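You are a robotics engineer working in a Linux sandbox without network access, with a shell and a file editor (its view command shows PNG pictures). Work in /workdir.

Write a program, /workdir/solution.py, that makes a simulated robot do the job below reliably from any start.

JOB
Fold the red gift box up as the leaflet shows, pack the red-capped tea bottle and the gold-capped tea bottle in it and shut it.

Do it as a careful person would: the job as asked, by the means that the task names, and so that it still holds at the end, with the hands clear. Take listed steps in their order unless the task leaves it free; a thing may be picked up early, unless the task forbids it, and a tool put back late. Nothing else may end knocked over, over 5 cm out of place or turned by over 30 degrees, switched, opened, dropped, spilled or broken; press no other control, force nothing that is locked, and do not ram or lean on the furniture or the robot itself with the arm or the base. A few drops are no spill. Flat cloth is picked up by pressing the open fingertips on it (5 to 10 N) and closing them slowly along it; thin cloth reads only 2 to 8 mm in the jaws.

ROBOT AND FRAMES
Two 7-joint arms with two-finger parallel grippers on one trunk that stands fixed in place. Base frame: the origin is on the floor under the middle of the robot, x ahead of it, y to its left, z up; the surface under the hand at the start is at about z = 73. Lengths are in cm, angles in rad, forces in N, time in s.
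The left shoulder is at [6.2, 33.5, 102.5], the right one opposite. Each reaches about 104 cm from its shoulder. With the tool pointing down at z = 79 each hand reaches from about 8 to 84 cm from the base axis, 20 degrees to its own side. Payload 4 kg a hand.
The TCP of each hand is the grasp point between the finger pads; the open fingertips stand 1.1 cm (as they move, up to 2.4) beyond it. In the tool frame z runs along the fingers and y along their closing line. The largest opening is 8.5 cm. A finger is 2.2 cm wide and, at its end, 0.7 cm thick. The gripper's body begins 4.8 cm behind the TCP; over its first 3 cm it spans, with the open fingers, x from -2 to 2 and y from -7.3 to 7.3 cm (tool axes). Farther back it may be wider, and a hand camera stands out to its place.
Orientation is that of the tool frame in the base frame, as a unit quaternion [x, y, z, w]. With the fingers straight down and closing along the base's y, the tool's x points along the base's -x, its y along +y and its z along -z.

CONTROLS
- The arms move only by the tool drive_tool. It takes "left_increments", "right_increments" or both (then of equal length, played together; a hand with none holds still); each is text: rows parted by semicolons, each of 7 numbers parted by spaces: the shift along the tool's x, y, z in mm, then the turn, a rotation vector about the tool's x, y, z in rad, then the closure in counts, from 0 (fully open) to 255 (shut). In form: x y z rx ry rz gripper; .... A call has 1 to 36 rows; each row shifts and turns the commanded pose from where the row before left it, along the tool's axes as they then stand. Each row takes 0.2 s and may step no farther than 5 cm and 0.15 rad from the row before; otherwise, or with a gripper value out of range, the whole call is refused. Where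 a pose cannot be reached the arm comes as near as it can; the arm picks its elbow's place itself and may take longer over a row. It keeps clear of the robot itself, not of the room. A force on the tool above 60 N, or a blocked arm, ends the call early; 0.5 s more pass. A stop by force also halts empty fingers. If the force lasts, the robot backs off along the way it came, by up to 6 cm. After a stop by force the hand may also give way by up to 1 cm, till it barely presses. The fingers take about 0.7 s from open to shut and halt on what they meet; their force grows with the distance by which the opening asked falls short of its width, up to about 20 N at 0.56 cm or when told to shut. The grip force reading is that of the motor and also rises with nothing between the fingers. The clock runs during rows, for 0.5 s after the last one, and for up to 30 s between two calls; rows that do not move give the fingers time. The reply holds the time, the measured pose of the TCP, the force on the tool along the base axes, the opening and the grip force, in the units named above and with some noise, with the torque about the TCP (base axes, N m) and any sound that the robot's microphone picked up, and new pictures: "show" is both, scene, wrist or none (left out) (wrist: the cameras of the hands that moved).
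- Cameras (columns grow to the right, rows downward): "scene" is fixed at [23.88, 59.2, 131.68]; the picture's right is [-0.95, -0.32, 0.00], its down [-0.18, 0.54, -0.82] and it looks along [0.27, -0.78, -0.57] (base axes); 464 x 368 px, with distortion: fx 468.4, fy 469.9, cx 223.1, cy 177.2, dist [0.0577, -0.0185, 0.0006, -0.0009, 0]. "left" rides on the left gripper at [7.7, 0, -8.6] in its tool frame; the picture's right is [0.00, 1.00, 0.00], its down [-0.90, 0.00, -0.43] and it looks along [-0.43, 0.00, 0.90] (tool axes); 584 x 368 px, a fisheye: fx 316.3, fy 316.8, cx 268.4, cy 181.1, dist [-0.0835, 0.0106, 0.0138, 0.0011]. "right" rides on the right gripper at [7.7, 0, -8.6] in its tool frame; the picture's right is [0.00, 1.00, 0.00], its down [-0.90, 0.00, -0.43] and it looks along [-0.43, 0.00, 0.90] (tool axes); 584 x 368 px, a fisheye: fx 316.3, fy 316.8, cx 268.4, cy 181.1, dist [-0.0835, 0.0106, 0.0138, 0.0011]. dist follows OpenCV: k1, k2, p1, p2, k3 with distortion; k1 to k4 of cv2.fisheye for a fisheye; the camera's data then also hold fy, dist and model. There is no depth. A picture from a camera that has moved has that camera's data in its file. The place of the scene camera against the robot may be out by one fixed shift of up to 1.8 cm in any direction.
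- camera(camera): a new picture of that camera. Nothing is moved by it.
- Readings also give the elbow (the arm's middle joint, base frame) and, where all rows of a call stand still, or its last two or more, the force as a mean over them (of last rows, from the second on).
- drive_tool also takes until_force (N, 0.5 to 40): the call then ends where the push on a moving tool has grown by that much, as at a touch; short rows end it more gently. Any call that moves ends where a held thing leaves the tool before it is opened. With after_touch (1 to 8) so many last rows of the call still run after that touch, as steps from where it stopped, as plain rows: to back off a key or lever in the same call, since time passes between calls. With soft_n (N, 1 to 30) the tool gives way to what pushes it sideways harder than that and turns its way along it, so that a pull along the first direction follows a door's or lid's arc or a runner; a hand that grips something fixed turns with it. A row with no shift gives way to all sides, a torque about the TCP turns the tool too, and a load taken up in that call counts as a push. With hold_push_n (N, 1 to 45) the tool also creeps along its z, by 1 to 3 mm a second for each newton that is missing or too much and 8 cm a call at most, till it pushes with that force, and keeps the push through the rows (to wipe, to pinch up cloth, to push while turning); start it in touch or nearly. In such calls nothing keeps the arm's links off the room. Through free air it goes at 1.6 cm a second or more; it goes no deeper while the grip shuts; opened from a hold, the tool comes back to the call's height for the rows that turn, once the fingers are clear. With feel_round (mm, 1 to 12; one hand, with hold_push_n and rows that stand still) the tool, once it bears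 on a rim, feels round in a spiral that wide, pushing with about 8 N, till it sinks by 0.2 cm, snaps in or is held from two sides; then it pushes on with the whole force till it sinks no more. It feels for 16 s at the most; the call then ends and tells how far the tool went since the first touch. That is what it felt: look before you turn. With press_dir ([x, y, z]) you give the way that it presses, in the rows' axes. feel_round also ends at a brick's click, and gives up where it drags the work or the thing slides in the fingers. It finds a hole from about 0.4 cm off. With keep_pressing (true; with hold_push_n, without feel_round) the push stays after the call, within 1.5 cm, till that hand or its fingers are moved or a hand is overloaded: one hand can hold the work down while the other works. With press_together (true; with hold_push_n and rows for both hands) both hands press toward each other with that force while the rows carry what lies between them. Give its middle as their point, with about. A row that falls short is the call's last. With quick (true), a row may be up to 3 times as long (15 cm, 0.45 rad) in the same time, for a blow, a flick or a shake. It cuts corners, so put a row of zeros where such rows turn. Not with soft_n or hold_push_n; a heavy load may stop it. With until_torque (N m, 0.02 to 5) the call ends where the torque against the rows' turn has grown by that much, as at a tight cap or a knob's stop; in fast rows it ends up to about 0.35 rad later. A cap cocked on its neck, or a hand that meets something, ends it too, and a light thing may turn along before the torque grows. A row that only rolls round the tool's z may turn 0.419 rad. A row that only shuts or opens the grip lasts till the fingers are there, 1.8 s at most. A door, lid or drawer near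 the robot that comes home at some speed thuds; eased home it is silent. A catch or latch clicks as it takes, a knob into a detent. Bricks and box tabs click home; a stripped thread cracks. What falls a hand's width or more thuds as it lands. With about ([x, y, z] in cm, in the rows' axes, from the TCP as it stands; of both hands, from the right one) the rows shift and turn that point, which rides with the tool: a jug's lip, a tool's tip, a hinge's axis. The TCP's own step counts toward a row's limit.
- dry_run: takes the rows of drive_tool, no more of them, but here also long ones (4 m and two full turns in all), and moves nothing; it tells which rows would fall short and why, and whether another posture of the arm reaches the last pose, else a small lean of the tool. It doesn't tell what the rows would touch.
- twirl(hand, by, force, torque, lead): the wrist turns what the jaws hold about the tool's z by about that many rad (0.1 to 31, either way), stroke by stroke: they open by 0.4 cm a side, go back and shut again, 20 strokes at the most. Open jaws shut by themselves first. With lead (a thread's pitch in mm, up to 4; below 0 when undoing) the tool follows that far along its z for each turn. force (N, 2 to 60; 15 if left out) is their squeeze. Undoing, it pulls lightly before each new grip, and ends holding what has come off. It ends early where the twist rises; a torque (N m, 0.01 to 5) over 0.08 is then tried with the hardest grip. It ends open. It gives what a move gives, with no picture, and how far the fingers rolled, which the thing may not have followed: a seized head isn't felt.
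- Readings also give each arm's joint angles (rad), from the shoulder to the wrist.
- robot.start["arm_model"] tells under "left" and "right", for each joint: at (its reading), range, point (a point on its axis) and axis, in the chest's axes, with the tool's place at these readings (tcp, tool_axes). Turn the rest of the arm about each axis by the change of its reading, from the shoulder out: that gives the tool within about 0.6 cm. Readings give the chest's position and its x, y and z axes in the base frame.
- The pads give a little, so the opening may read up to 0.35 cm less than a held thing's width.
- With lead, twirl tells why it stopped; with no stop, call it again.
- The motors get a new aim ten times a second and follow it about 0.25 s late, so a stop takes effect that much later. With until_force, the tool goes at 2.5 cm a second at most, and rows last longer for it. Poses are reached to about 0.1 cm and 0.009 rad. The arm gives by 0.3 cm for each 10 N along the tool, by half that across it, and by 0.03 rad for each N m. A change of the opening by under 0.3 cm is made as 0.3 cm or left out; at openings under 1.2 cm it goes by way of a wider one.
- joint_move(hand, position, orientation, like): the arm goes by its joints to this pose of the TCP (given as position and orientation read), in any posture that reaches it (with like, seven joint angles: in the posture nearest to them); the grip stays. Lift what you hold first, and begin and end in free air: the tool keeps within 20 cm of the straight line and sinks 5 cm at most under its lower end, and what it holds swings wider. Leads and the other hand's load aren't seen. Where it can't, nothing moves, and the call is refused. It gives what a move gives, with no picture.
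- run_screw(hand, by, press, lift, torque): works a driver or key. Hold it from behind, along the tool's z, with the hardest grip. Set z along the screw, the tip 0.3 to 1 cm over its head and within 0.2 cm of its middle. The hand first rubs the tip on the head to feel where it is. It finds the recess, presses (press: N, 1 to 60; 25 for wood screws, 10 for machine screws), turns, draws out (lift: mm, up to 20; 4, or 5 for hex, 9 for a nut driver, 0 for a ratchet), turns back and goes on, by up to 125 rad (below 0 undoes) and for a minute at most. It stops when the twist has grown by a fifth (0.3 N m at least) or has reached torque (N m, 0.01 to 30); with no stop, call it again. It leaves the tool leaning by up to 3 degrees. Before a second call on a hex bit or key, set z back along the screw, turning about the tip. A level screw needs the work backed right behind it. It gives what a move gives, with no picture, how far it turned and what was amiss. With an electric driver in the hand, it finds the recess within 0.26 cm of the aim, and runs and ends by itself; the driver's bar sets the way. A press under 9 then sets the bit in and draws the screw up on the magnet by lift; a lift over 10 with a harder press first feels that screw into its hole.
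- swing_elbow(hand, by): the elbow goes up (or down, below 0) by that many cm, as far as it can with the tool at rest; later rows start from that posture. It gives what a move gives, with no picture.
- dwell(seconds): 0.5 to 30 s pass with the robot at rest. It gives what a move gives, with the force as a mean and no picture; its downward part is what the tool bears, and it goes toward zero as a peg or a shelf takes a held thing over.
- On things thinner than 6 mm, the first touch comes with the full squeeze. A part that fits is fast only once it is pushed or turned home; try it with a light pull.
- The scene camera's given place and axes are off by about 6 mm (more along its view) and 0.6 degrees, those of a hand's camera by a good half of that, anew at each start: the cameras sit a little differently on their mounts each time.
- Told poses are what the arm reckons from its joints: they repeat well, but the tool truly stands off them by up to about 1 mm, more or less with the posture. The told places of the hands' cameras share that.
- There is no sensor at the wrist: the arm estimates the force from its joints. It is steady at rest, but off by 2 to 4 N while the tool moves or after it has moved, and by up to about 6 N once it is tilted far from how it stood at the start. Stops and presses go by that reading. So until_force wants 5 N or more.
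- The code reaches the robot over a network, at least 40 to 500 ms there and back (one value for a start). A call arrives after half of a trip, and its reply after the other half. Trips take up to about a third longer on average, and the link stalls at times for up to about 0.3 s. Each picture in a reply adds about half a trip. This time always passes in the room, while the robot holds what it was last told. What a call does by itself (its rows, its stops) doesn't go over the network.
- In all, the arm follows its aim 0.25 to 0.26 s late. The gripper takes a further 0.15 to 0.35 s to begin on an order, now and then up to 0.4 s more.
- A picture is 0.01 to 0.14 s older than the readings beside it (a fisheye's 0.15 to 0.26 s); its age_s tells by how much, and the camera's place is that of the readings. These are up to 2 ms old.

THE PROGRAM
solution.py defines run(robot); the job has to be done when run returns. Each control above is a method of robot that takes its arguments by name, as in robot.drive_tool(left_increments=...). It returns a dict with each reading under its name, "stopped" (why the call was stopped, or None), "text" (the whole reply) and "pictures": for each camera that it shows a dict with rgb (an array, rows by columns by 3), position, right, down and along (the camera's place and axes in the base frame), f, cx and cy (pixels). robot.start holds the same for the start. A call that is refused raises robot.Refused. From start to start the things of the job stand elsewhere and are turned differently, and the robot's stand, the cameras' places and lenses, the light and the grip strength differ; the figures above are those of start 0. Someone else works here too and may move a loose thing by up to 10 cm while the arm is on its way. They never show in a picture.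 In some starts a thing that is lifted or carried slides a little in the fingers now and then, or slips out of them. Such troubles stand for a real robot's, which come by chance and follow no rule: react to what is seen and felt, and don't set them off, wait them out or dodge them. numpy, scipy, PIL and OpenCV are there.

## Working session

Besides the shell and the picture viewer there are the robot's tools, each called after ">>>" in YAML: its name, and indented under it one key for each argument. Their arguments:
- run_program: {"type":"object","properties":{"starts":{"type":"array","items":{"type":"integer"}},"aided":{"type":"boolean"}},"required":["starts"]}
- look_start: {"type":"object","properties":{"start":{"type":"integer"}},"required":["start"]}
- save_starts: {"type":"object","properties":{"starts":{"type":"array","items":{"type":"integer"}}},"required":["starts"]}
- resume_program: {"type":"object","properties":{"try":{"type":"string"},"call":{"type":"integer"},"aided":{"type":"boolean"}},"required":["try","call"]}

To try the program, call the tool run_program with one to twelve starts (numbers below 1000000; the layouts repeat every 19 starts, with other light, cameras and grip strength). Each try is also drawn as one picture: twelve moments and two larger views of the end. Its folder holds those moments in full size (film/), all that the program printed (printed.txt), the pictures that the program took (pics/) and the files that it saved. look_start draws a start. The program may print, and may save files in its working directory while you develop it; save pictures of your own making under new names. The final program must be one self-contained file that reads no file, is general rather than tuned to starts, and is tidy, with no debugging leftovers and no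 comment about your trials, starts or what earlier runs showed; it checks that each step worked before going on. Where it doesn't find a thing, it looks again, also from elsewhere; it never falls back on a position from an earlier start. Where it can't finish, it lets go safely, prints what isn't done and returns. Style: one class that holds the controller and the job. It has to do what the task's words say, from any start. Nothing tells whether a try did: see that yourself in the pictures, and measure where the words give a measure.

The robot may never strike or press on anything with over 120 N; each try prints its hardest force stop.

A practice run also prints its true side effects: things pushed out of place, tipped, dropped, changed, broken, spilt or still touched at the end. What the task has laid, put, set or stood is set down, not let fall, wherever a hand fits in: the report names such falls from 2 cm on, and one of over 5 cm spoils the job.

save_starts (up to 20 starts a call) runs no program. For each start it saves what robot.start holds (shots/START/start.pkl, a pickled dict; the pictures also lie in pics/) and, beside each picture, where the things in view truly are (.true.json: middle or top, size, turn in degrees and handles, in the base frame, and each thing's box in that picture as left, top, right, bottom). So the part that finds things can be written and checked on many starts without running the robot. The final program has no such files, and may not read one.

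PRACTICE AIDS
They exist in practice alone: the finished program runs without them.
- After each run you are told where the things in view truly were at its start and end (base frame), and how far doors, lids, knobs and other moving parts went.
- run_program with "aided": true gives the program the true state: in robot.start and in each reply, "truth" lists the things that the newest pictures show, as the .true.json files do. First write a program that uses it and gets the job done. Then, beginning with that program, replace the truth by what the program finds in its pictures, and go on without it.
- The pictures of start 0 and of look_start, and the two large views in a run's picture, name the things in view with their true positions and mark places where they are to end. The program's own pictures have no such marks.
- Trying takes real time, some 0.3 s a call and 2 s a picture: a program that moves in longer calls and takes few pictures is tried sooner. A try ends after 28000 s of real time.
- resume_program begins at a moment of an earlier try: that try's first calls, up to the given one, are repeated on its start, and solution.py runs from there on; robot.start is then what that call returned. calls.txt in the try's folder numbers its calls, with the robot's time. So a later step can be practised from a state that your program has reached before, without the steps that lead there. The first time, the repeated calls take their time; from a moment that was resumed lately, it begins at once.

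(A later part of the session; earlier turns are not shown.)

```bash
cd /workdir && wc -l src/*.py && cat src/a_head.py src/b_arm.py
```

```text
  233 src/a_head.py
  131 src/b_arm.py
  265 src/c_see.py
  377 src/d_fold.py
  117 src/e_bottle.py
  107 src/f_job.py
   15 src/r.py
   82 src/z_dev.py
 1327 total
"""Fold the red gift box, pack the two tea bottles in it and shut it.

Lengths are in cm and angles in degrees. Work on the box is planned in the box frame: its origin lies on the table
under the middle of the box's bottom, u runs to the right along the front wall, v towards the lid and z up.
A key is a goal for one hand: (place of the TCP, rotation of the tool, closure), in the base frame.
"""
import re
from operator import itemgetter
from types import SimpleNamespace

import cv2
import numpy as np
from scipy.ndimage import distance_transform_edt, map_coordinates
from scipy.optimize import least_squares
from scipy.spatial.transform import Rotation

X, Y, Z = np.eye(3)
SCORE = itemgetter(0)
SIDE = {'left': -1, 'right': 1}                 # each hand works the end of the box that has its name
OTHER = {'left': 'right', 'right': 'left'}
TABLE = 73.
PLATFORM = 17.5                                 # the card has to stay ahead of the robot's platform
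SHOULDER = {'left': (6.2, 33.5), 'right': (6.2, -33.5)}
POSTURE = [-.2, .4, -.4, 1.5, .15, 1.3, -.5]    # elbow up, wrist not flipped
CAMERA = np.array([7.7, 0, -8.6])               # in the tool frame
OPEN = 8.5
MOST_ROWS = 36
BOARD = .28
MID = BOARD / 2
LOCKED = ('outer wall', 'wall top', 'inner wall', 'back ear', 'front ear')
CAP_HEIGHT, CAP_WIDTH, BOTTLE_HEIGHT, BOTTLE_RADIUS = 14.2, 4., 15., 2.85
LOW, HIGH = 1.6, 9.5                            # a bottle is carried this high over the table, and over a wall


def unit(vector):
    return np.asarray(vector, float) / np.linalg.norm(vector)


def rot(axis, angle):
    return cv2.Rodrigues(unit(axis) * np.radians(angle))[0]


def wrap(angle):
    return (angle + 180) % 360 - 180


def lean(angle, u, v):
    """Direction of fingers that lean from straight down by the angle, their tips towards (u, v)."""
    return unit([u, v, 0]) * np.sin(np.radians(angle)) - Z * np.cos(np.radians(angle))


def tilt(u, v):
    """Direction of the fingers of a hand that stands off by (u, v) for each cm of its height."""
    return unit([-u, -v, -1])


def aim(heading, fingers=-Z):
    """Rotation of the tool: its camera side turned from +v by the heading, then leaned onto the fingers' direction."""
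    upright = rot(Z, heading) @ np.column_stack([Y, X, -Z])
    axis = np.cross(-Z, fingers)
    if np.linalg.norm(axis) < 1e-9:
        return upright
    return rot(axis, np.degrees(np.arccos(-unit(fingers)[2]))) @ upright


def between(hand, start, end, share):
    """The key part of the way from one to another. The wrist rolls the way that avoids its stop."""
    middle = 30 * SIDE[hand] - 90
    headings = []
    for _, turn, _ in (start, end):
        x = aim(0, turn[:, 2]).T @ turn[:, 0]
        headings.append(middle + wrap(np.degrees(np.arctan2(-x[1], x[0])) - middle))
    weights = np.array([1 - share, share])
    return weights @ [start[0], end[0]], aim(weights @ headings, weights @ [start[1][:, 2], end[1][:, 2]]), end[2]


def closure(opening):
    return int(np.clip(round(255 * (1 - opening / OPEN)), 0, 255))


def overhang(opening):
    """How far the fingertips stand beyond the TCP."""
    return np.sqrt(5.75 ** 2 - (opening / 2 - .56) ** 2) - 3.3


def depth(turn, direction, opening=0):
    """How far the corners of the fingertips reach beyond their middle in a direction."""
    corners = np.array([[1.1, opening / 2 + .72, 0], [.7, opening / 2 + 1.3, -.55]])
    along = turn.T @ direction
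    return max(corners @ [abs(along[0]), abs(along[1]), along[2]])


def raised(key, height):
    return key[0] + height * Z, key[1], key[2]


def lifted(key, height):
    """The key, raised if need be to a height over the table."""
    return raised(key, max(0., TABLE + height - key[0][2]))


def gripping(key, opening=0):
    return key[0], key[1], closure(opening)


def viewpoint(eye, target, heading=-90):
    """The key that puts the hand's camera at the eye and the target where the fingers don't hide it."""
    turn = aim(heading, unit(np.subtract(target, eye))) @ rot(Y, 14.4)
    return eye - turn @ CAMERA, turn, closure(0)


def side_viewpoints(x):
    """Keys from which each hand's camera overlooks its side of the table."""
    return {hand: viewpoint(np.array([x, -33 * side, TABLE + 51]), [x + 10, -38 * side, TABLE])
            for hand, side in SIDE.items()}


def trace(corners):
    """Points along a flat outline, about a centimetre apart."""
    corners = np.array([(u, v, MID) for u, v in corners])
    return np.vstack([np.linspace(start, end, int(np.linalg.norm(end - start)) + 1, endpoint=False)
                      for start, end in zip(corners, np.roll(corners, -1, axis=0))])


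def make_panels():
    """The flat blank, as name: (parent, point on the hinge, hinge axis, outline)."""
    def whole(half):
        return half + [(-u, v) for u, v in half[::-1]]

    panels = {
        'bottom': (None, (0, 0), X, whole([(9.62, -6.7), (9.62, 6.7)])),
        'front wall': ('bottom', (0, -6.7), -X, whole([(9.3, -13.35), (9.3, -6.7)])),
        'back wall': ('bottom', (0, 6.7), X, whole([(9.3, 6.7), (9.3, 13.4)])),
        'lid': ('back wall', (0, 13.4), X, whole([(8.5, 13.4), (8.5, 26.45)])),
        'tuck': ('lid', (0, 26.45), X, whole([(7.95, 26.45), (7.95, 31.2), (7.5, 32.1), (6.6, 32.5)]))}
    ear = [(9.3, 7.05), (15.2, 7.1), (15.5, 7.4), (15.5, 11.6), (13.3, 13), (9.3, 13.2)]
    for end, side in SIDE.items():
        for name, parent, outline in (
                ('outer wall', 'bottom', [(9.62, -6.75), (16.33, -6.75), (16.33, 6.75), (9.62, 6.75)]),
                ('wall top', end + ' outer wall', [(16.33, -6.4), (17.02, -6.4), (17.02, 6.4), (16.33, 6.4)]),
                ('inner wall', end + ' wall top', [(17.02, -6.4), (23.55, -6.1), (23.55, 6.1), (17.02, 6.4)]),
                ('back ear', 'back wall', ear),
                ('front ear', 'front wall', [(u, -v) for u, v in ear]),
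                ('wing', 'lid', [(8.5, 13.7), (10, 14.1), (12.4, 16.4), (14.1, 19.2), (14.1, 23.8), (8.5, 25.9)])):
            outline = [(side * u, v) for u, v in outline]
            panels[f'{end} {name}'] = (parent, outline[0], -side * Y, outline)
    return {name: (parent, np.array([*pivot, MID]), axis, trace(outline))
            for name, (parent, pivot, axis, outline) in panels.items()}


PANELS = make_panels()
BREAKS = np.cumsum([len(outline) for *_, outline in PANELS.values()])[:-1]


def swing(pivot, axis, angle, point, normal=-Z):
    """A point and a normal, turned about a hinge."""
    turn = rot(axis, angle)
    return pivot + turn @ np.subtract(point, pivot), turn @ normal


def folded(panel, angles, point, normal=-Z):
    """Where a point of the flat blank and its normal go when the panel, its parent and so on turn by the angles."""
    for angle in angles:
        panel, pivot, axis, _ = PANELS[panel]
        point, normal = swing(pivot, axis, angle, point, normal)
    return point, normal


def outlines(angles):
    """The outlines of the panels in the box frame, with the hinges at these angles."""
    frames, result = {None: (np.eye(3), np.zeros(3))}, []
    for angle, (name, (parent, pivot, axis, outline)) in zip(angles, PANELS.items()):
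        (turn, shift), fold = frames[parent], rot(axis, angle)
        turn, shift = frames[name] = turn @ fold, shift + turn @ (pivot - fold @ pivot)
        result.append(outline @ turn.T + shift)
    return np.vstack(result)


def silhouette(pixels, shape):
    """The mask that the panels cover, from the pixels of their outlines."""
    mask = np.zeros(shape, np.uint8)
    for loop in np.split(np.round(16 * pixels).astype(np.int32), BREAKS):
        cv2.fillPoly(mask, [loop], 1, shift=4)
    return mask > 0


def climb(score, state, steps, levels):
    """Hill-climb a score along each coordinate, with ever smaller steps; returns the best score and its state."""
    best = score(state)
    for scale in .5 ** np.arange(levels):
        moves, before = np.diag(scale * np.asarray(steps, float))[np.flatnonzero(steps)], None
        while best != before:
            before = best
            for move in moves:
                best, state = max((best, state), *[(score(trial), trial) for trial in (state + move, state - move)],
                                  key=SCORE)
    return best, state


def sample(image, pixels):
    """An image's values at pixels, 0 beyond its border."""
    return map_coordinates(image, [pixels[..., 1], pixels[..., 0]], output=float, order=1)


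def ramp(values, zero, one):
    return np.clip((values - zero) / (one - zero), 0, 1)


def grid(*axes):
    """All combinations of the values along the axes."""
    return np.stack(np.meshgrid(*axes, indexing='ij'), axis=-1).astype(float)


def rings(*sections):
    """Points round an upright bottle, from its middle, and their normals; a section is (radius, height, slope)."""
    turns = Rotation.from_rotvec(np.outer(np.linspace(0, 2 * np.pi, 12, endpoint=False), Z))
    return (np.vstack([turns.apply([radius, 0, height - BOTTLE_HEIGHT / 2]) for radius, height, _ in sections]),
            np.vstack([turns.apply(rot(Y, -slope) @ X) for *_, slope in sections]))


def bottle_points(poses, part):
    """A part's points and normals for bottles at poses: x and y of the middle, tilt (0 or 90) and heading."""
    turns = Rotation.from_euler('yz', poses[:, 2:], degrees=True).inv().as_matrix()
    middles = np.column_stack([poses[:, :2], TABLE + np.where(poses[:, 2], BOTTLE_RADIUS, BOTTLE_HEIGHT / 2)])
    return middles[:, None] + part[0] @ turns, part[1] @ turns


CAP = rings((1.8, 15, 90), (1.9, 13.6, 0))
TEA = rings((2.3, 12.2, 45), (2.7, 11.3, 25), (2.6, 1, 0))
BODY = rings(*[(2.6, height, 0) for height in (3, 5.5, 8)])
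CELLS = grid(np.arange(10, 100, .5), np.arange(-70, 70, .5), [TABLE])[:, :, 0]


class GiftBoxPacker:
    """Moves the arms, finds the things and does the job. A step that goes wrong raises RuntimeError."""

    def __init__(self, robot):
        self.robot = robot
        self.readings = robot.start
        self.goal = {hand: (*self.pose(hand), closure(robot.start[hand + '_opening'])) for hand in SIDE}
        self.carrying = False
        self.clicks = 0
        self.place = np.array([48., 0., -90.])              # x, y and yaw of the box frame
        self.folds = dict.fromkeys(PANELS, 0.)
        self.mounts = {hand: np.zeros(6) for hand in SIDE}  # shift and turn of each camera on its mount
        self.bottles = {}                                   # x, y, tilt and heading of each
        self.room = None                                    # free room round each cell of the table
        self.near = self.far = None                         # x of the table's edge and of the leaflet's stand

    # ------------------------------------------------------------------ the arms

    def pose(self, hand):
        turn = Rotation.from_quat(self.readings[hand + '_orientation']).as_matrix()
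        return np.array(self.readings[hand + '_position'], float), turn

    def opening(self, hand):
        return self.readings[hand + '_opening']

    def force(self, hand):
        return np.array(self.readings[hand + '_contact_force'], float)

    def to_base(self, points, place=None):
        x, y, yaw = self.place if place is None else place
        return np.asarray(points, float) @ rot(Z, yaw).T + [x, y, TABLE]

    def key(self, tip, turn, opening=0, offset=(0, 0, 0), place=None):
        """The key that puts the middle of the fingertips, or a point that far off it, at a spot in the box frame."""
        turn = rot(Z, (self.place if place is None else place)[2]) @ turn
        return self.to_base(tip, place) - turn @ (offset + overhang(opening) * Z), turn, closure(opening)

    def against(self, point, normal, turn, press=0.):
        """The key that sets the shut fingertips against a face."""
        return self.key(point + normal * (depth(turn, -normal) - press), turn)

    def move(self, hand, *keys, **options):
        self.drive({hand: keys}, **options)

    def drive(self, paths, step=4., turn=.14, still=0, **options):
        """Lead hands through their keys together, in rows of at most `step` cm and `turn` rad, then `still` rows."""
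        rows = {hand: [self.goal[hand]] for hand in paths}
        for i in range(max(map(len, paths.values()))):
            legs = {hand: (rows[hand][-1], keys[min(i, len(keys) - 1)]) for hand, keys in paths.items()}
            count = 1
            for hand, (start, end) in legs.items():
                turns = Rotation.from_matrix([between(hand, start, end, share)[1] for share in np.linspace(0, 1, 9)])
                sweep = 8 * (turns[:-1].inv() * turns[1:]).magnitude().max()
                count = max(count, int(np.ceil(max(np.linalg.norm(end[0] - start[0]) / step, sweep / turn) - 1e-6)))
            for hand, (start, end) in legs.items():
                rows[hand] += [between(hand, start, end, j / count) for j in range(1, count + 1)]
        self.play({hand: keys[1:] + keys[-1:] * still for hand, keys in rows.items()}, **options)

    def play(self, rows, show='none', exact=True, patience=6, **options):
        """Send rows of keys as increments, and go on where a call ends early for a harmless reason."""
        count = max(map(len, rows.values()))
        increments = {}
        for hand, keys in rows.items():
            lines = []
            for (position, turn, _), key in zip([self.goal[hand], *keys], keys[:MOST_ROWS]):
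                row = [*turn.T @ (key[0] - position) * 10, *Rotation.from_matrix(turn.T @ key[1]).as_rotvec()]
                lines.append(' '.join(f'{value:.5f}' for value in row) + f' {key[2]}')
            increments[hand + '_increments'] = '; '.join(lines)
        try:
            self.note(self.robot.drive_tool(show=show if count <= MOST_ROWS else 'none', **increments, **options))
        except self.robot.Refused as refusal:
            raise RuntimeError(f'a move was refused ({refusal})') from refusal
        stop = self.readings['stopped'] or ''
        stopped = re.search(r'row (\d+)', stop)
        short = re.search(r'out of reach.*?row (\d+).*?short by ([\d.]+) cm and ([\d.]+) rad', self.readings['text'])
        done = int((stopped or short)[1]) if stopped or short else min(count, MOST_ROWS)
        self.goal.update({hand: keys[min(done, count) - 1] for hand, keys in rows.items()})
        self.resync(SIDE if stop else rows if short else ())
        if 'as was asked' in stop:
            return
        if 'left the tool' in stop and not self.carrying:       # card that springs off a finger counts as that, too
            done, patience = done - 1, patience - 1
        elif stop:
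            raise RuntimeError(stop)
        elif short and exact and (float(short[2]) > 1 or float(short[3]) > .15):
            raise RuntimeError('a pose was out of reach')
        if done < count and patience:
            rest = {hand: keys[done:] for hand, keys in rows.items()}
            self.drive(rest, show=show, exact=exact, patience=patience, **options)

    def note(self, readings):
        self.readings = readings
        self.clicks += ' '.join(re.findall(r'heard:.*', readings['text'])).count('click')

    def resync(self, hands):
        """After a stop, the robot counts increments from where the hands are."""
        self.goal.update({hand: (*self.pose(hand), self.goal[hand][2]) for hand in hands})

    def wait(self, seconds):
        self.note(self.robot.dwell(seconds=seconds))

    def rise(self, keys):
        """Bring hands to keys high over the table, straight up at first."""
        self.drive({hand: [lifted(self.goal[hand], 24), key] for hand, key in keys.items()}, exact=False)

    def straighten(self, keys):
        """Take up keys in free air with the arms in their usual posture."""
        for hand, (position, turn, grip) in keys.items():
            for shift in (0 * X, 5 * X, 6 * Z, 8 * (X + Z)):
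                try:
                    self.note(self.robot.joint_move(hand=hand, position=list(position + shift), like=POSTURE,
                                                    orientation=list(Rotation.from_matrix(turn).as_quat())))
                except self.robot.Refused:
                    continue
                self.goal[hand] = (position + shift, turn, grip)
                self.resync(SIDE if self.readings['stopped'] else ())
                break

    def withdraw(self):
        """Let go of what the fingers hold and take both hands back and up from the work."""
        paths = {}
        for hand, key in self.goal.items():
            if self.opening(hand) > .15:
                key = gripping(key, OPEN if self.opening(hand) < 3 else self.opening(hand) + 2)
            back = (key[0] + 3 * (Z - key[1][:, 2]), *key[1:])
            paths[hand] = [key] * 7 + ([back, raised(back, 14)] if key[0][2] < TABLE + 20 else [])
        try:
            self.drive(paths, step=1.5, exact=False)
        except RuntimeError as trouble:
            print(f'The hands could not withdraw fully: {trouble}.')
```

```bash
cd /workdir && cat src/e_bottle.py src/f_job.py
```

```text
    # ------------------------------------------------------------------ the bottles

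    def bottle_hand(self, name):
        return 'left' if self.bottles[name][1] > 0 else 'right'

    def lying(self, name):
        return self.bottles[name][2] > 45

    def to_box(self, spot):
        return (spot[:2] - self.place[:2]) @ rot(Z, self.place[2])[:2, :2]

    def in_box(self, spot):
        return np.all(np.abs(self.to_box(spot)) < [8, 5.5])

    def holds_cap(self, hand):
        return abs(self.opening(hand) - CAP_WIDTH) < .5

    def grip_cap(self, hand, key):
        self.move(hand, gripping(key))
        if not self.holds_cap(hand):
            self.move(hand, gripping(key, 6))
            raise RuntimeError('the cap is not between the fingers')

    def hover(self, hand, name, key):
        """Look at a bottle from a key over it, and follow it till it is seen twice in the same place."""
        for _ in range(4):
            before = self.bottles[name]
            self.move(hand, key(), still=1, show='wrist')
            if not self.find_bottle(name, self.views(), before, 13) or self.bottles[name][2] != before[2]:
                break
            if np.linalg.norm((self.bottles[name] - before)[:2]) < 1.5:
                return
        raise RuntimeError('the bottle is not as it was seen')

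    def carry(self, name, spot, height=LOW):
        """Take a standing bottle by its cap to a spot and set it down by touch, as it may slide in the fingers."""
        hand = self.bottle_hand(name)
        distance = np.linalg.norm(self.bottles[name][:2] - SHOULDER[hand])
        turn = aim(-90, lean(np.clip(1.5 * (distance - 55), 0, 45), 1, 0))

        def over(spot, level, opening=0):
            floor = TABLE + BOARD * self.in_box(spot)
            return np.array([*spot[:2], floor + CAP_HEIGHT + .1 + level]) - .6 * turn[:, 2], turn, closure(opening)

        def bring(start, end):
            """Tells how high over the floor the hand came to rest."""
            self.move(hand, over(start, height), over(end, height), step=2.5, still=1)
            for level, step in ((LOW, .5), (0, .2)):
                if not self.readings['stopped']:
                    self.move(hand, over(end, level), step=step, still=1, until_force=8)
            return (self.goal[hand][0] - over(end, 0)[0])[2]

        self.hover(hand, name, lambda: over(self.bottles[name], 12, OPEN))
        start = self.bottles[name]
        self.move(hand, over(start, 5, OPEN), over(start, 0, OPEN), still=1)
        self.grip_cap(hand, over(start, 0))
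        if height > LOW:
            self.watch(OTHER[hand])
        self.carrying = True
        try:
            gap = bring(start, spot)
            if gap > 3:
                raise RuntimeError('something is under the bottle')
        except RuntimeError:
            self.carrying = False
            if self.holds_cap(hand):
                bring(self.goal[hand][0] + .6 * turn[:, 2], start)
            raise
        self.carrying = False
        if gap > height - .4:                                   # it has slid down, and its dragged foot trails behind
            self.move(hand, over(spot + 2.5 * unit(start[:2] - spot), gap), step=.5)
        self.move(hand, gripping(self.goal[hand], 6))
        self.move(hand, raised(self.goal[hand], 9))
        self.bottles[name] = np.array([*spot, 0, 0])

    def lay_down(self, name, v):
        """Tip a bottle that stands in the box over by its cap, till it lies along the box at v."""
        spot = self.to_box(self.bottles[name])

        def at(angle, opening=0., back=0.):
            late = np.clip((angle - 45) / 45, 0, 1)
            cap = [np.interp(angle, [0, 50, 90], [spot[0], -6.2, BOTTLE_HEIGHT / 2 - CAP_HEIGHT]),
                   spot[1] + late * (v - spot[1]),
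                   BOARD + np.interp(angle, [0, 10, 80, 90], [0, .4, .4, 0])
                   + CAP_HEIGHT * np.cos(np.radians(angle)) + BOTTLE_RADIUS * np.sin(np.radians(angle))]
            turn = rot(Y, -angle) @ rot(Z, -15 * np.sign(v) * late) @ np.column_stack([Z, Y, -X])
            return gripping(self.key(cap + turn[:, 2] * (1 - back), turn, CAP_WIDTH), opening)

        self.move('right', raised(at(0, 6, 8), 8), at(0, 6, 8))
        self.watch('left')
        self.move('right', at(0, 6), still=1)
        self.grip_cap('right', at(0))
        self.move('right', *map(at, (*np.arange(7.5, 60, 7.5), *range(60, 91, 5))), step=1.2, turn=.1, still=1)
        self.move('right', at(90, 4.6), still=2)
        self.move('right', at(90, 4.6, 5), at(90, 4.6, 14), step=2)

    def stand_up(self, name):
        """Raise a bottle that lies on the table by its cap, over the rim of its foot."""
        hand = self.bottle_hand(name)

        def at(angle, opening=0., back=0.):
            x, y, _, heading = self.bottles[name]
            along = rot(Z, heading) @ X
            slant = 33 - 9 * along[:2] @ unit(np.subtract((x, y), SHOULDER[hand]))
            sideways = min(heading + 90, heading - 90, key=lambda side: abs(wrap(side + 90 - 30 * SIDE[hand])))
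            tipping = rot(np.cross(along, Z), angle)
            turn = tipping @ aim(sideways, lean(slant, *-along[:2]))
            cap = [x, y, TABLE] - BOTTLE_HEIGHT / 2 * along + tipping @ (CAP_HEIGHT * along + BOTTLE_RADIUS * Z)
            return cap - (back + .6) * turn[:, 2], turn, closure(opening)

        self.hover(hand, name, lambda: raised(at(0, OPEN, 8), 12))
        self.move(hand, at(0, 7, 8), at(0, 7), still=1)
        self.grip_cap(hand, at(0))
        self.move(hand, *map(at, np.linspace(0, 90, 13)), step=1.2, turn=.1, still=1)
        self.move(hand, at(90, 7))
        self.move(hand, at(90, 7, 5), raised(at(90, 7, 5), 8))

    # ------------------------------------------------------------------ the job

    def attempt(self, what, step, look, done, tries=7):
        """Do a step and look, till it is seen to have worked."""
        for _ in range(tries):
            if done():
                return
            try:
                step()
            except RuntimeError as trouble:
                print(f'While trying to {what}: {trouble}.')
                self.withdraw()
            look()
        if not done():
            raise RuntimeError(f'could not {what}')

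    def fold(self, what, step, angles, slack=16, along=()):
        """Attempt a step that has to bring hinges to these angles, less the slack; others move along with them."""
        self.attempt(what, step, lambda: self.look({**angles, **dict(along)}),
                     lambda: all(self.folds[name] > angle - slack for name, angle in angles.items()))

    def shift(self, hand, x, y):
        target = np.array([x, y, -90.])
        self.attempt('slide the box into place', lambda: self.slide_box(hand(), target), self.look,
                     lambda: np.linalg.norm((self.place - target)[:2]) < 2 and abs(wrap(self.place[2] + 90)) < 4)

    def park(self, name):
        spot = self.parking_spot(name)
        self.attempt(f'put the {name}-capped bottle aside',
                     lambda: self.stand_up(name) if self.lying(name) else self.carry(name, spot),
                     lambda: self.seek_bottle(name),
                     lambda: np.linalg.norm(self.bottles[name][:2] - spot) < 3 and not self.lying(name))

    def clear_table(self):
        for name in list(self.bottles):
            self.park(name)
        self.look()

    def form_box(self):
        self.attempt('draw the blank onto the table', self.drag_blank, self.look, lambda: self.clearance() > 0)
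        self.fold('fold the front wall up', self.fold_front_wall, {'front wall': 74})
        self.shift(self.front_hand, min(38, self.far - 40), 6)
        self.fold('crease the tuck', self.crease_tuck, {'tuck': 82})
        for hand in SIDE:
            self.fold(f'crease the {hand} wing', lambda: self.crease_wing(hand), {hand + ' wing': 93})
        self.fold('fold the back wall up', self.fold_back_wall, {'back wall': 69})
        self.shift(lambda: 'right', min(50, self.far - 20), 0)
        for hand in ('right', 'left'):
            self.fold(f'fold the {hand} ears in', lambda: self.fold_ears(hand),
                      {hand + ' back ear': 88, hand + ' front ear': 88})
        for hand, lock in (('right', self.lock_right_end), ('left', self.lock_left_end)):
            self.fold(f'raise the {hand} inner wall', lambda: self.raise_inner_wall(hand), {hand + ' inner wall': 59})
            self.fold(f'raise the {hand} outer wall', lambda: self.raise_outer_wall(hand),
                      {hand + ' outer wall': 42, hand + ' inner wall': 94})
            square = [f'{hand} {name}' for name in LOCKED] + ['front wall', 'back wall']
            self.fold(f'lock the {hand} end', lock, {hand + ' outer wall': 90}, 10,
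                      {**dict.fromkeys(square, 90), 'lid': -68})

    def pack(self, name, spot, v):
        """Bring a bottle beside the box, lift it in with a fresh grip, stand it at a spot and lay it down at v."""
        def step():
            bottle = self.bottles[name]
            inside, beside = self.to_base([[*spot, 0], [15 * SIDE[self.bottle_hand(name)], spot[1] - 1, 0]])[:, :2]
            if self.lying(name):
                self.stand_up(name)
            elif np.linalg.norm(bottle[:2] - inside) < 1.2:
                self.lay_down(name, v)
            elif self.in_box(bottle):
                self.carry(name, inside)
            elif np.linalg.norm(bottle[:2] - beside) < 4:
                self.carry(name, inside, HIGH)
            else:
                self.carry(name, beside)

        def look():
            if not self.find_bottle(name, self.look(), self.place, 20):
                self.seek_bottle(name)
                self.look()

        self.attempt(f'pack the {name}-capped bottle', step, look,
                     lambda: self.lying(name) and self.in_box(self.bottles[name]), tries=12)

    def pack_bottles(self):
        self.pack('red', (5, .5), 3)
        free = -np.sign(self.to_box(self.bottles['red'])[1])
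        self.pack('gold', (5, 3.2 * free), 2.7 * free)

    def shut_box(self):
        self.fold('bring the lid over', self.bring_lid_over, {'lid': 8}, along={'tuck': self.folds['tuck']})
        self.fold('shut the lid', self.shut_lid, {'lid': 91}, 7, {'tuck': 88})

    def run(self):
        stages = {'find the things': self.survey, 'make room': self.clear_table, 'fold the box up': self.form_box,
                  'pack the bottles': self.pack_bottles, 'shut the box': self.shut_box}
        for what, stage in list(stages.items()):
            try:
                stage()
            except RuntimeError as trouble:
                self.withdraw()
                print(f'Stopped: {trouble}. Not done: {", ".join(stages)}.')
                return
            del stages[what]
        print('The box is folded up, packed with both bottles and shut.')


def run(robot):
    GiftBoxPacker(robot).run()
```

```bash
cd /workdir && cat src/c_see.py
```

```text
    # ------------------------------------------------------------------ pictures

    def views(self):
        """The newest pictures, with maps of what their pixels show; `card` is -1 off the card and 0 where unsure."""
        views = []
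        for hand, picture in self.readings['pictures'].items():
            view = SimpleNamespace(hand=hand, lens=picture, position=np.array(picture['position'], float),
                                   axes=np.array([picture[axis] for axis in ('right', 'down', 'along')], float))
            red, green, blue = cv2.split(cv2.GaussianBlur(np.asarray(picture['rgb'], np.float32), (0, 0), .7) + 1)
            card = (np.maximum(green, blue) < .56 * red) & (red > 35)
            hidden = cv2.dilate((~card & (red < 66)).astype(np.uint8), np.ones((5, 5))) & ~card | self.fingertips(view)
            view.known = 1. - hidden
            view.card, view.redness = view.known * (2. * card - 1), red - 1.35 * green
            view.small = cv2.resize(view.card, None, fx=.5, fy=.5, interpolation=cv2.INTER_AREA)
            middle = self.project(view, CELLS[60:110:2, 50:230:2])
            greener, bluer = (hue - np.median(sample(hue, middle)[sample(view.card, middle) < -.9])
                              for hue in (np.log(green / red), np.log(blue / green)))
            view.colours = {'red': 1. * card, 'tea': ramp(greener, .03, .12) * ramp(bluer, -.03, -.14),
                            'gold': ramp(bluer, -.25, -.4) * ramp(np.abs(greener + .08), .24, .16),
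                            'table': 1. * (np.abs(greener) < .1) * (np.abs(bluer) < .12)}
            view.colours['other'] = (1 - view.colours['table']) * ~card
            views.append(view)
        return views

    def fingertips(self, view):
        """The mask of a camera's own fingertips, which are not black like the rest of the gripper."""
        (position, turn), opening = self.pose(view.hand), self.opening(view.hand)
        corners = grid([-1.3, 1.3], opening / 2 + np.array([-.2, 1.5]), overhang(opening) + np.array([-5, .2]))
        return np.any([self.hull(view, position + corners * [1, side, 1] @ turn.T) for side in (-1, 1)], axis=0)

    def hull(self, view, points):
        """The mask that a convex thing with these corners covers."""
        corners = cv2.convexHull(self.project(view, points.reshape(-1, 3)).astype(np.int32))
        return cv2.fillConvexPoly(np.zeros(np.shape(view.lens['rgb'])[:2], np.uint8), corners, 1)

    def project(self, view, points, mounts=None):
        """The pixels at which a fisheye view shows points of the base frame."""
        mount, lens = (mounts or self.mounts)[view.hand], view.lens
        axes = cv2.Rodrigues(mount[3:])[0] @ view.axes
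        x, y, z = np.moveaxis((points - view.position) @ axes.T + mount[:3], -1, 0)
        radius = np.hypot(x, y) + 1e-9
        angle = np.minimum(np.arctan2(radius, z), 1.4)
        scale = angle * np.polyval([*lens['dist'][::-1], 1], angle ** 2) / radius
        return np.stack([lens['cx'] + lens['f'] * scale * x, lens['cy'] + lens['fy'] * scale * y], axis=-1)

    # ------------------------------------------------------------------ finding the box

    def state(self, angles=()):
        """The box's place and hinge angles in one array, with some of the angles replaced."""
        return np.array([*self.place, *{**self.folds, **dict(angles)}.values()], float)

    def model(self, state):
        return self.to_base(outlines(state[3:]), state[:3])

    def match(self, views, state):
        """How many more pixels of card than of other things the box's silhouette covers."""
        points = self.model(state)
        return sum(4 * view.small[silhouette(self.project(view, points) / 2 - .25, view.small.shape)].sum()
                   for view in views)

    def fit_place(self, views, state):
        return climb(lambda state: self.match(views, state), state, [3, 3, 8] + [0] * len(PANELS), 4)

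    def fit_hinges(self, views, start, names):
        """Scan the named hinges, then adjust them together with the box's place; hidden ones keep their angles."""
        def score(state):
            return self.match(views, state) - 4 * np.abs(state - start)[3:].sum()

        steps = np.array([1, 1, 3] + [8 * (name in names) for name in PANELS])
        state = self.fit_place(views, start)[1]
        for move in np.diag(steps)[3:][steps[3:] > 0]:
            state = max((state + count * move for count in range(-11, 12)), key=score)
        return climb(score, state, steps, 3)

    def find_edges(self, view, state, reach):
        """Which model points lie on the silhouette, their outward normals, and the card's edge along these."""
        pixels = self.project(view, self.model(state))
        along = np.vstack([np.roll(loop, -1, axis=0) - np.roll(loop, 1, axis=0) for loop in np.split(pixels, BREAKS)])
        normals = along[:, ::-1] * [1, -1] / (np.linalg.norm(along, axis=1, keepdims=True) + 1e-9)
        mask = silhouette(pixels, view.card.shape).astype(np.uint8)
        outward = sample(mask, pixels - 2 * normals) - sample(mask, pixels + 2 * normals)
        normals *= np.sign(outward)[:, None]
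        lines = pixels[:, None] + np.linspace(-reach, reach, 21)[:, None] * normals[:, None]
        card, redness = sample(view.card, lines), sample(view.redness, lines)
        inner, outer = redness[:, :1], redness[:, -1:]
        shifts = 2.1 * reach * (ramp(redness, outer, np.maximum(inner, outer + 1)).mean(axis=1) - .5)
        found = (np.abs(outward) > .9) & (card[:, 0] > .9) & (card[:, -1] < -.9)
        return found, normals[found], (pixels + shifts[:, None] * normals)[found]

    def refine(self, views, state, calibrate=False):
        """Fit the silhouette to the card's edges and take that state over; can also correct the cameras' mounts."""
        guess = np.concatenate([state, *self.mounts.values()])
        spread = np.concatenate([[2, 2, 5, 0], np.where(np.abs(state[4:]) > 10, 3., 0),
                                 np.tile(np.repeat([.35, .006], 3), 2) * calibrate])
        scales = np.diag(spread)[spread > 0]

        def unpack(change):
            state, *mounts = np.split(guess + change @ scales, [-12, -6])
            return state, dict(zip(SIDE, mounts))

        def errors(change, edges):
            state, mounts = unpack(change)
            points = self.model(state)
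            return np.concatenate([change] + [
                ((self.project(view, points[found], mounts) - pixels) * normals).sum(axis=1) / .8
                for view, (found, normals, pixels) in zip(views, edges)])

        change = np.zeros(len(scales))
        for reach in (9, 6, 3.5, 3.5):
            edges = [self.find_edges(view, state, reach) for view in views]
            change = least_squares(errors, change, args=(edges,), loss='soft_l1', max_nfev=6).x
            state, self.mounts = unpack(change)
        self.place, self.folds = state[:3], dict(zip(PANELS, state[3:]))

    def agreement(self, views):
        """The share of the box's visible silhouette that lies along an edge of the card."""
        points, on_edge, visible = self.model(self.state()), 0, 1
        for view in views:
            pixels = self.project(view, points)
            rim = distance_transform_edt(silhouette(pixels, view.card.shape))
            on_edge += self.find_edges(view, self.state(), 3.5)[0].sum()
            visible += ((sample(rim, pixels) < 1.5) & (sample(view.known, pixels) > .9)).sum()
        return on_edge / visible

    def locate(self, views, expected):
        """Find the box's place and angles, starting both from the angles expected and from those that it had."""
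        starts = [self.state(expected), self.state()] if expected else [self.state()]
        self.refine(views, max((self.fit_hinges(views, start, expected) for start in starts), key=SCORE)[1])

    def search(self, views):
        """Find the box anywhere before the robot."""
        starts = grid([36, 52], [-12, 12], range(0, 360, 45)).reshape(-1, 3)
        self.refine(views, max((self.fit_place(views, np.array([*place, *self.folds.values()])) for place in starts),
                               key=SCORE)[1])

    def check_unmoved(self, views):
        score, state = self.fit_place(views, self.state())
        shift = np.linalg.norm(self.model(state) - self.model(self.state()), axis=1).mean()
        if shift > .9 and score > 1.012 * self.match(views, self.state()):
            raise RuntimeError('the box has moved')

    # ------------------------------------------------------------------ finding the table and the bottles

    def map_table(self, views):
        """Find the table's near edge, the leaflet's stand, and how much room there is round each cell of the table."""
        pixels = [self.project(view, CELLS) for view in views]
        card = np.array([sample(view.card, seen) for view, seen in zip(views, pixels)])
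        bare = np.array([sample(view.colours['table'] * view.known, seen) for view, seen in zip(views, pixels)])
        x, y = CELLS[:, 0, 0], CELLS[0, :, 1]
        share = bare.sum(axis=0) @ (np.abs(y) < 45) / ((card < -.5).sum(axis=0) @ (np.abs(y) < 45) + 50)
        self.near = x[np.argmax(share > .45)]
        free = cv2.medianBlur((np.maximum(bare, card).max(axis=0) > .5).astype(np.uint8), 5)
        self.far = x[np.argmax((x > self.near + 30) & (free[:, np.abs(y) < 25].mean(axis=1) < .7) | (x == x[-1]))]
        for bottle in self.bottles.values():
            free[np.linalg.norm(CELLS[..., :2] - bottle[:2], axis=-1) < 8] = 1
        self.room = .5 * distance_transform_edt(free)

    def parking_spot(self, name):
        """A free spot for a bottle, to the side of where the box is worked on."""
        wanted = [63, 45 * np.sign(self.bottles[name][1])]
        cost = np.linalg.norm(CELLS[..., :2] - wanted, axis=-1) + 5 * np.maximum(6 - self.room, 0)
        return CELLS.reshape(-1, 3)[cost.argmin(), :2]

    def bottle_scores(self, name, views, poses):
        """How well the colours of cap, tea and body fit a bottle at each of the poses, from 0 to 1."""
        scores = 1.
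        for colour, part, unseen in ((name, CAP, 0), ('tea', TEA, 0), ('other', BODY, .8)):
            points, normals = bottle_points(poses, part)
            hits, weights = 2 * unseen, 2
            for view in views:
                pixels, sight = self.project(view, points), view.position - points
                weight = ramp((sight * normals).sum(axis=-1) / np.linalg.norm(sight, axis=-1), .1, .7)
                weight *= sample(view.known, pixels)
                hits += (weight * sample(view.colours[colour], pixels)).sum(axis=1)
                weights += weight.sum(axis=1)
            scores *= hits / weights
        return scores

    def fit_bottle(self, name, views, centre, reach, lying):
        """The best score and pose of a standing or lying bottle within reach of a centre."""
        for view in views:
            for other in self.bottles.keys() - {name}:
                view.colours['tea'] *= 1 - self.hull(view, bottle_points(self.bottles[other][None], TEA)[0])
        steps, headings = np.arange(-reach, reach + .1, 1.5 if lying else 1), range(0, 360 if lying else 1, 15)
        poses = grid(centre[0] + steps, centre[1] + steps, [90 * lying], headings).reshape(-1, 4)
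        poses = poses[(poses[:, 0] > PLATFORM) & (poses[:, 0] < 90)]
        scores = np.concatenate([self.bottle_scores(name, views, part) for part in np.array_split(poses, 8)])
        fine = np.linspace(-1.2, 1.2, 17)
        poses = poses[scores.argmax()] + grid(fine, fine, [0], 8 * fine[::2] if lying else [0]).reshape(-1, 4)
        scores = self.bottle_scores(name, views, poses)
        return scores.max(), poses[scores >= .97 * scores.max()].mean(axis=0)

    def find_bottle(self, name, views, centre=(55, 0), reach=55):
        """Note the pose of a bottle, if it is seen within reach of a centre; tells whether it was."""
        score, pose = self.fit_bottle(name, views, centre, reach, lying=False)
        if score < .35:
            score, pose = max((score, pose), self.fit_bottle(name, views, centre, reach, lying=True), key=SCORE)
        if score > .2:
            self.bottles[name] = pose
        return score > .2

    # ------------------------------------------------------------------ looking

    def take(self, keys):
        """Pictures from keys high over the table."""
        self.rise(keys)
        self.straighten(keys)
        self.drive({hand: [key] for hand, key in keys.items()}, still=1, show='wrist', exact=False)
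        return self.views()

    def lookouts(self, ahead=6., turn=0, hands=SIDE):
        target = self.to_base([0, ahead, 3])
        eyes = {'left': target + [-8, 24, 40], 'right': target + [2, -24, 40]}
        return {hand: viewpoint(eyes[hand], target, turn * SIDE[hand] - 90) for hand in hands}

    def look(self, expected=(), hands=SIDE):
        """Locate the box; where its outline doesn't fit, search for it and look again, also from another side."""
        loops = np.split(outlines(self.state(expected)[3:]), BREAKS)
        ahead = max([6] + [loop[:, 1].mean() / 2 + 1 for name, loop in zip(PANELS, loops) if name in expected])
        folds = self.folds
        for turn in (0, 0, 120):
            views = self.take(self.lookouts(ahead, turn, hands))
            self.locate(views, expected)
            if self.agreement(views) > .45:
                return views
            self.folds = folds
            self.search(views)
            self.folds = folds
        raise RuntimeError('the box is not found in the shape that it should have')

    def approach(self, paths):
        """Bring hands over the box, and make sure that it is still where it was seen."""
        self.drive(paths, still=1, show='wrist')
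        self.check_unmoved(self.views())

    def watch(self, hand):
        """The same check, by the camera of a hand that waits."""
        self.readings = {**self.readings, 'pictures': self.robot.camera(camera=hand)['pictures']}
        self.check_unmoved(self.views())

    def seek_bottle(self, name):
        for keys in (side_viewpoints(52), self.lookouts(), side_viewpoints(62), side_viewpoints(38),
                     self.lookouts(turn=120)):
            if self.find_bottle(name, self.take(keys)):
                return
        raise RuntimeError(f'the {name}-capped bottle is not found')

    def survey(self):
        """Find the flat blank, correct the cameras by it, and find the bottles and the free room on the table."""
        self.rise({hand: gripping(lifted(key, 33)) for hand, key in self.goal.items()})
        self.straighten(self.lookouts())
        for _ in range(3):
            pairs = [self.take(self.lookouts())]
            self.search(pairs[0])
            pairs += [self.look(), self.take(self.lookouts(turn=120)), self.take(side_viewpoints(52))]
            views = sum(pairs, [])
            self.refine(views, self.state(), calibrate=True)
            if min(map(self.agreement, pairs)) > .45:
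                break
            self.mounts = {hand: np.zeros(6) for hand in SIDE}
        for name in ('gold', 'red'):
            if not self.find_bottle(name, views):
                self.seek_bottle(name)
        self.map_table(views)
```

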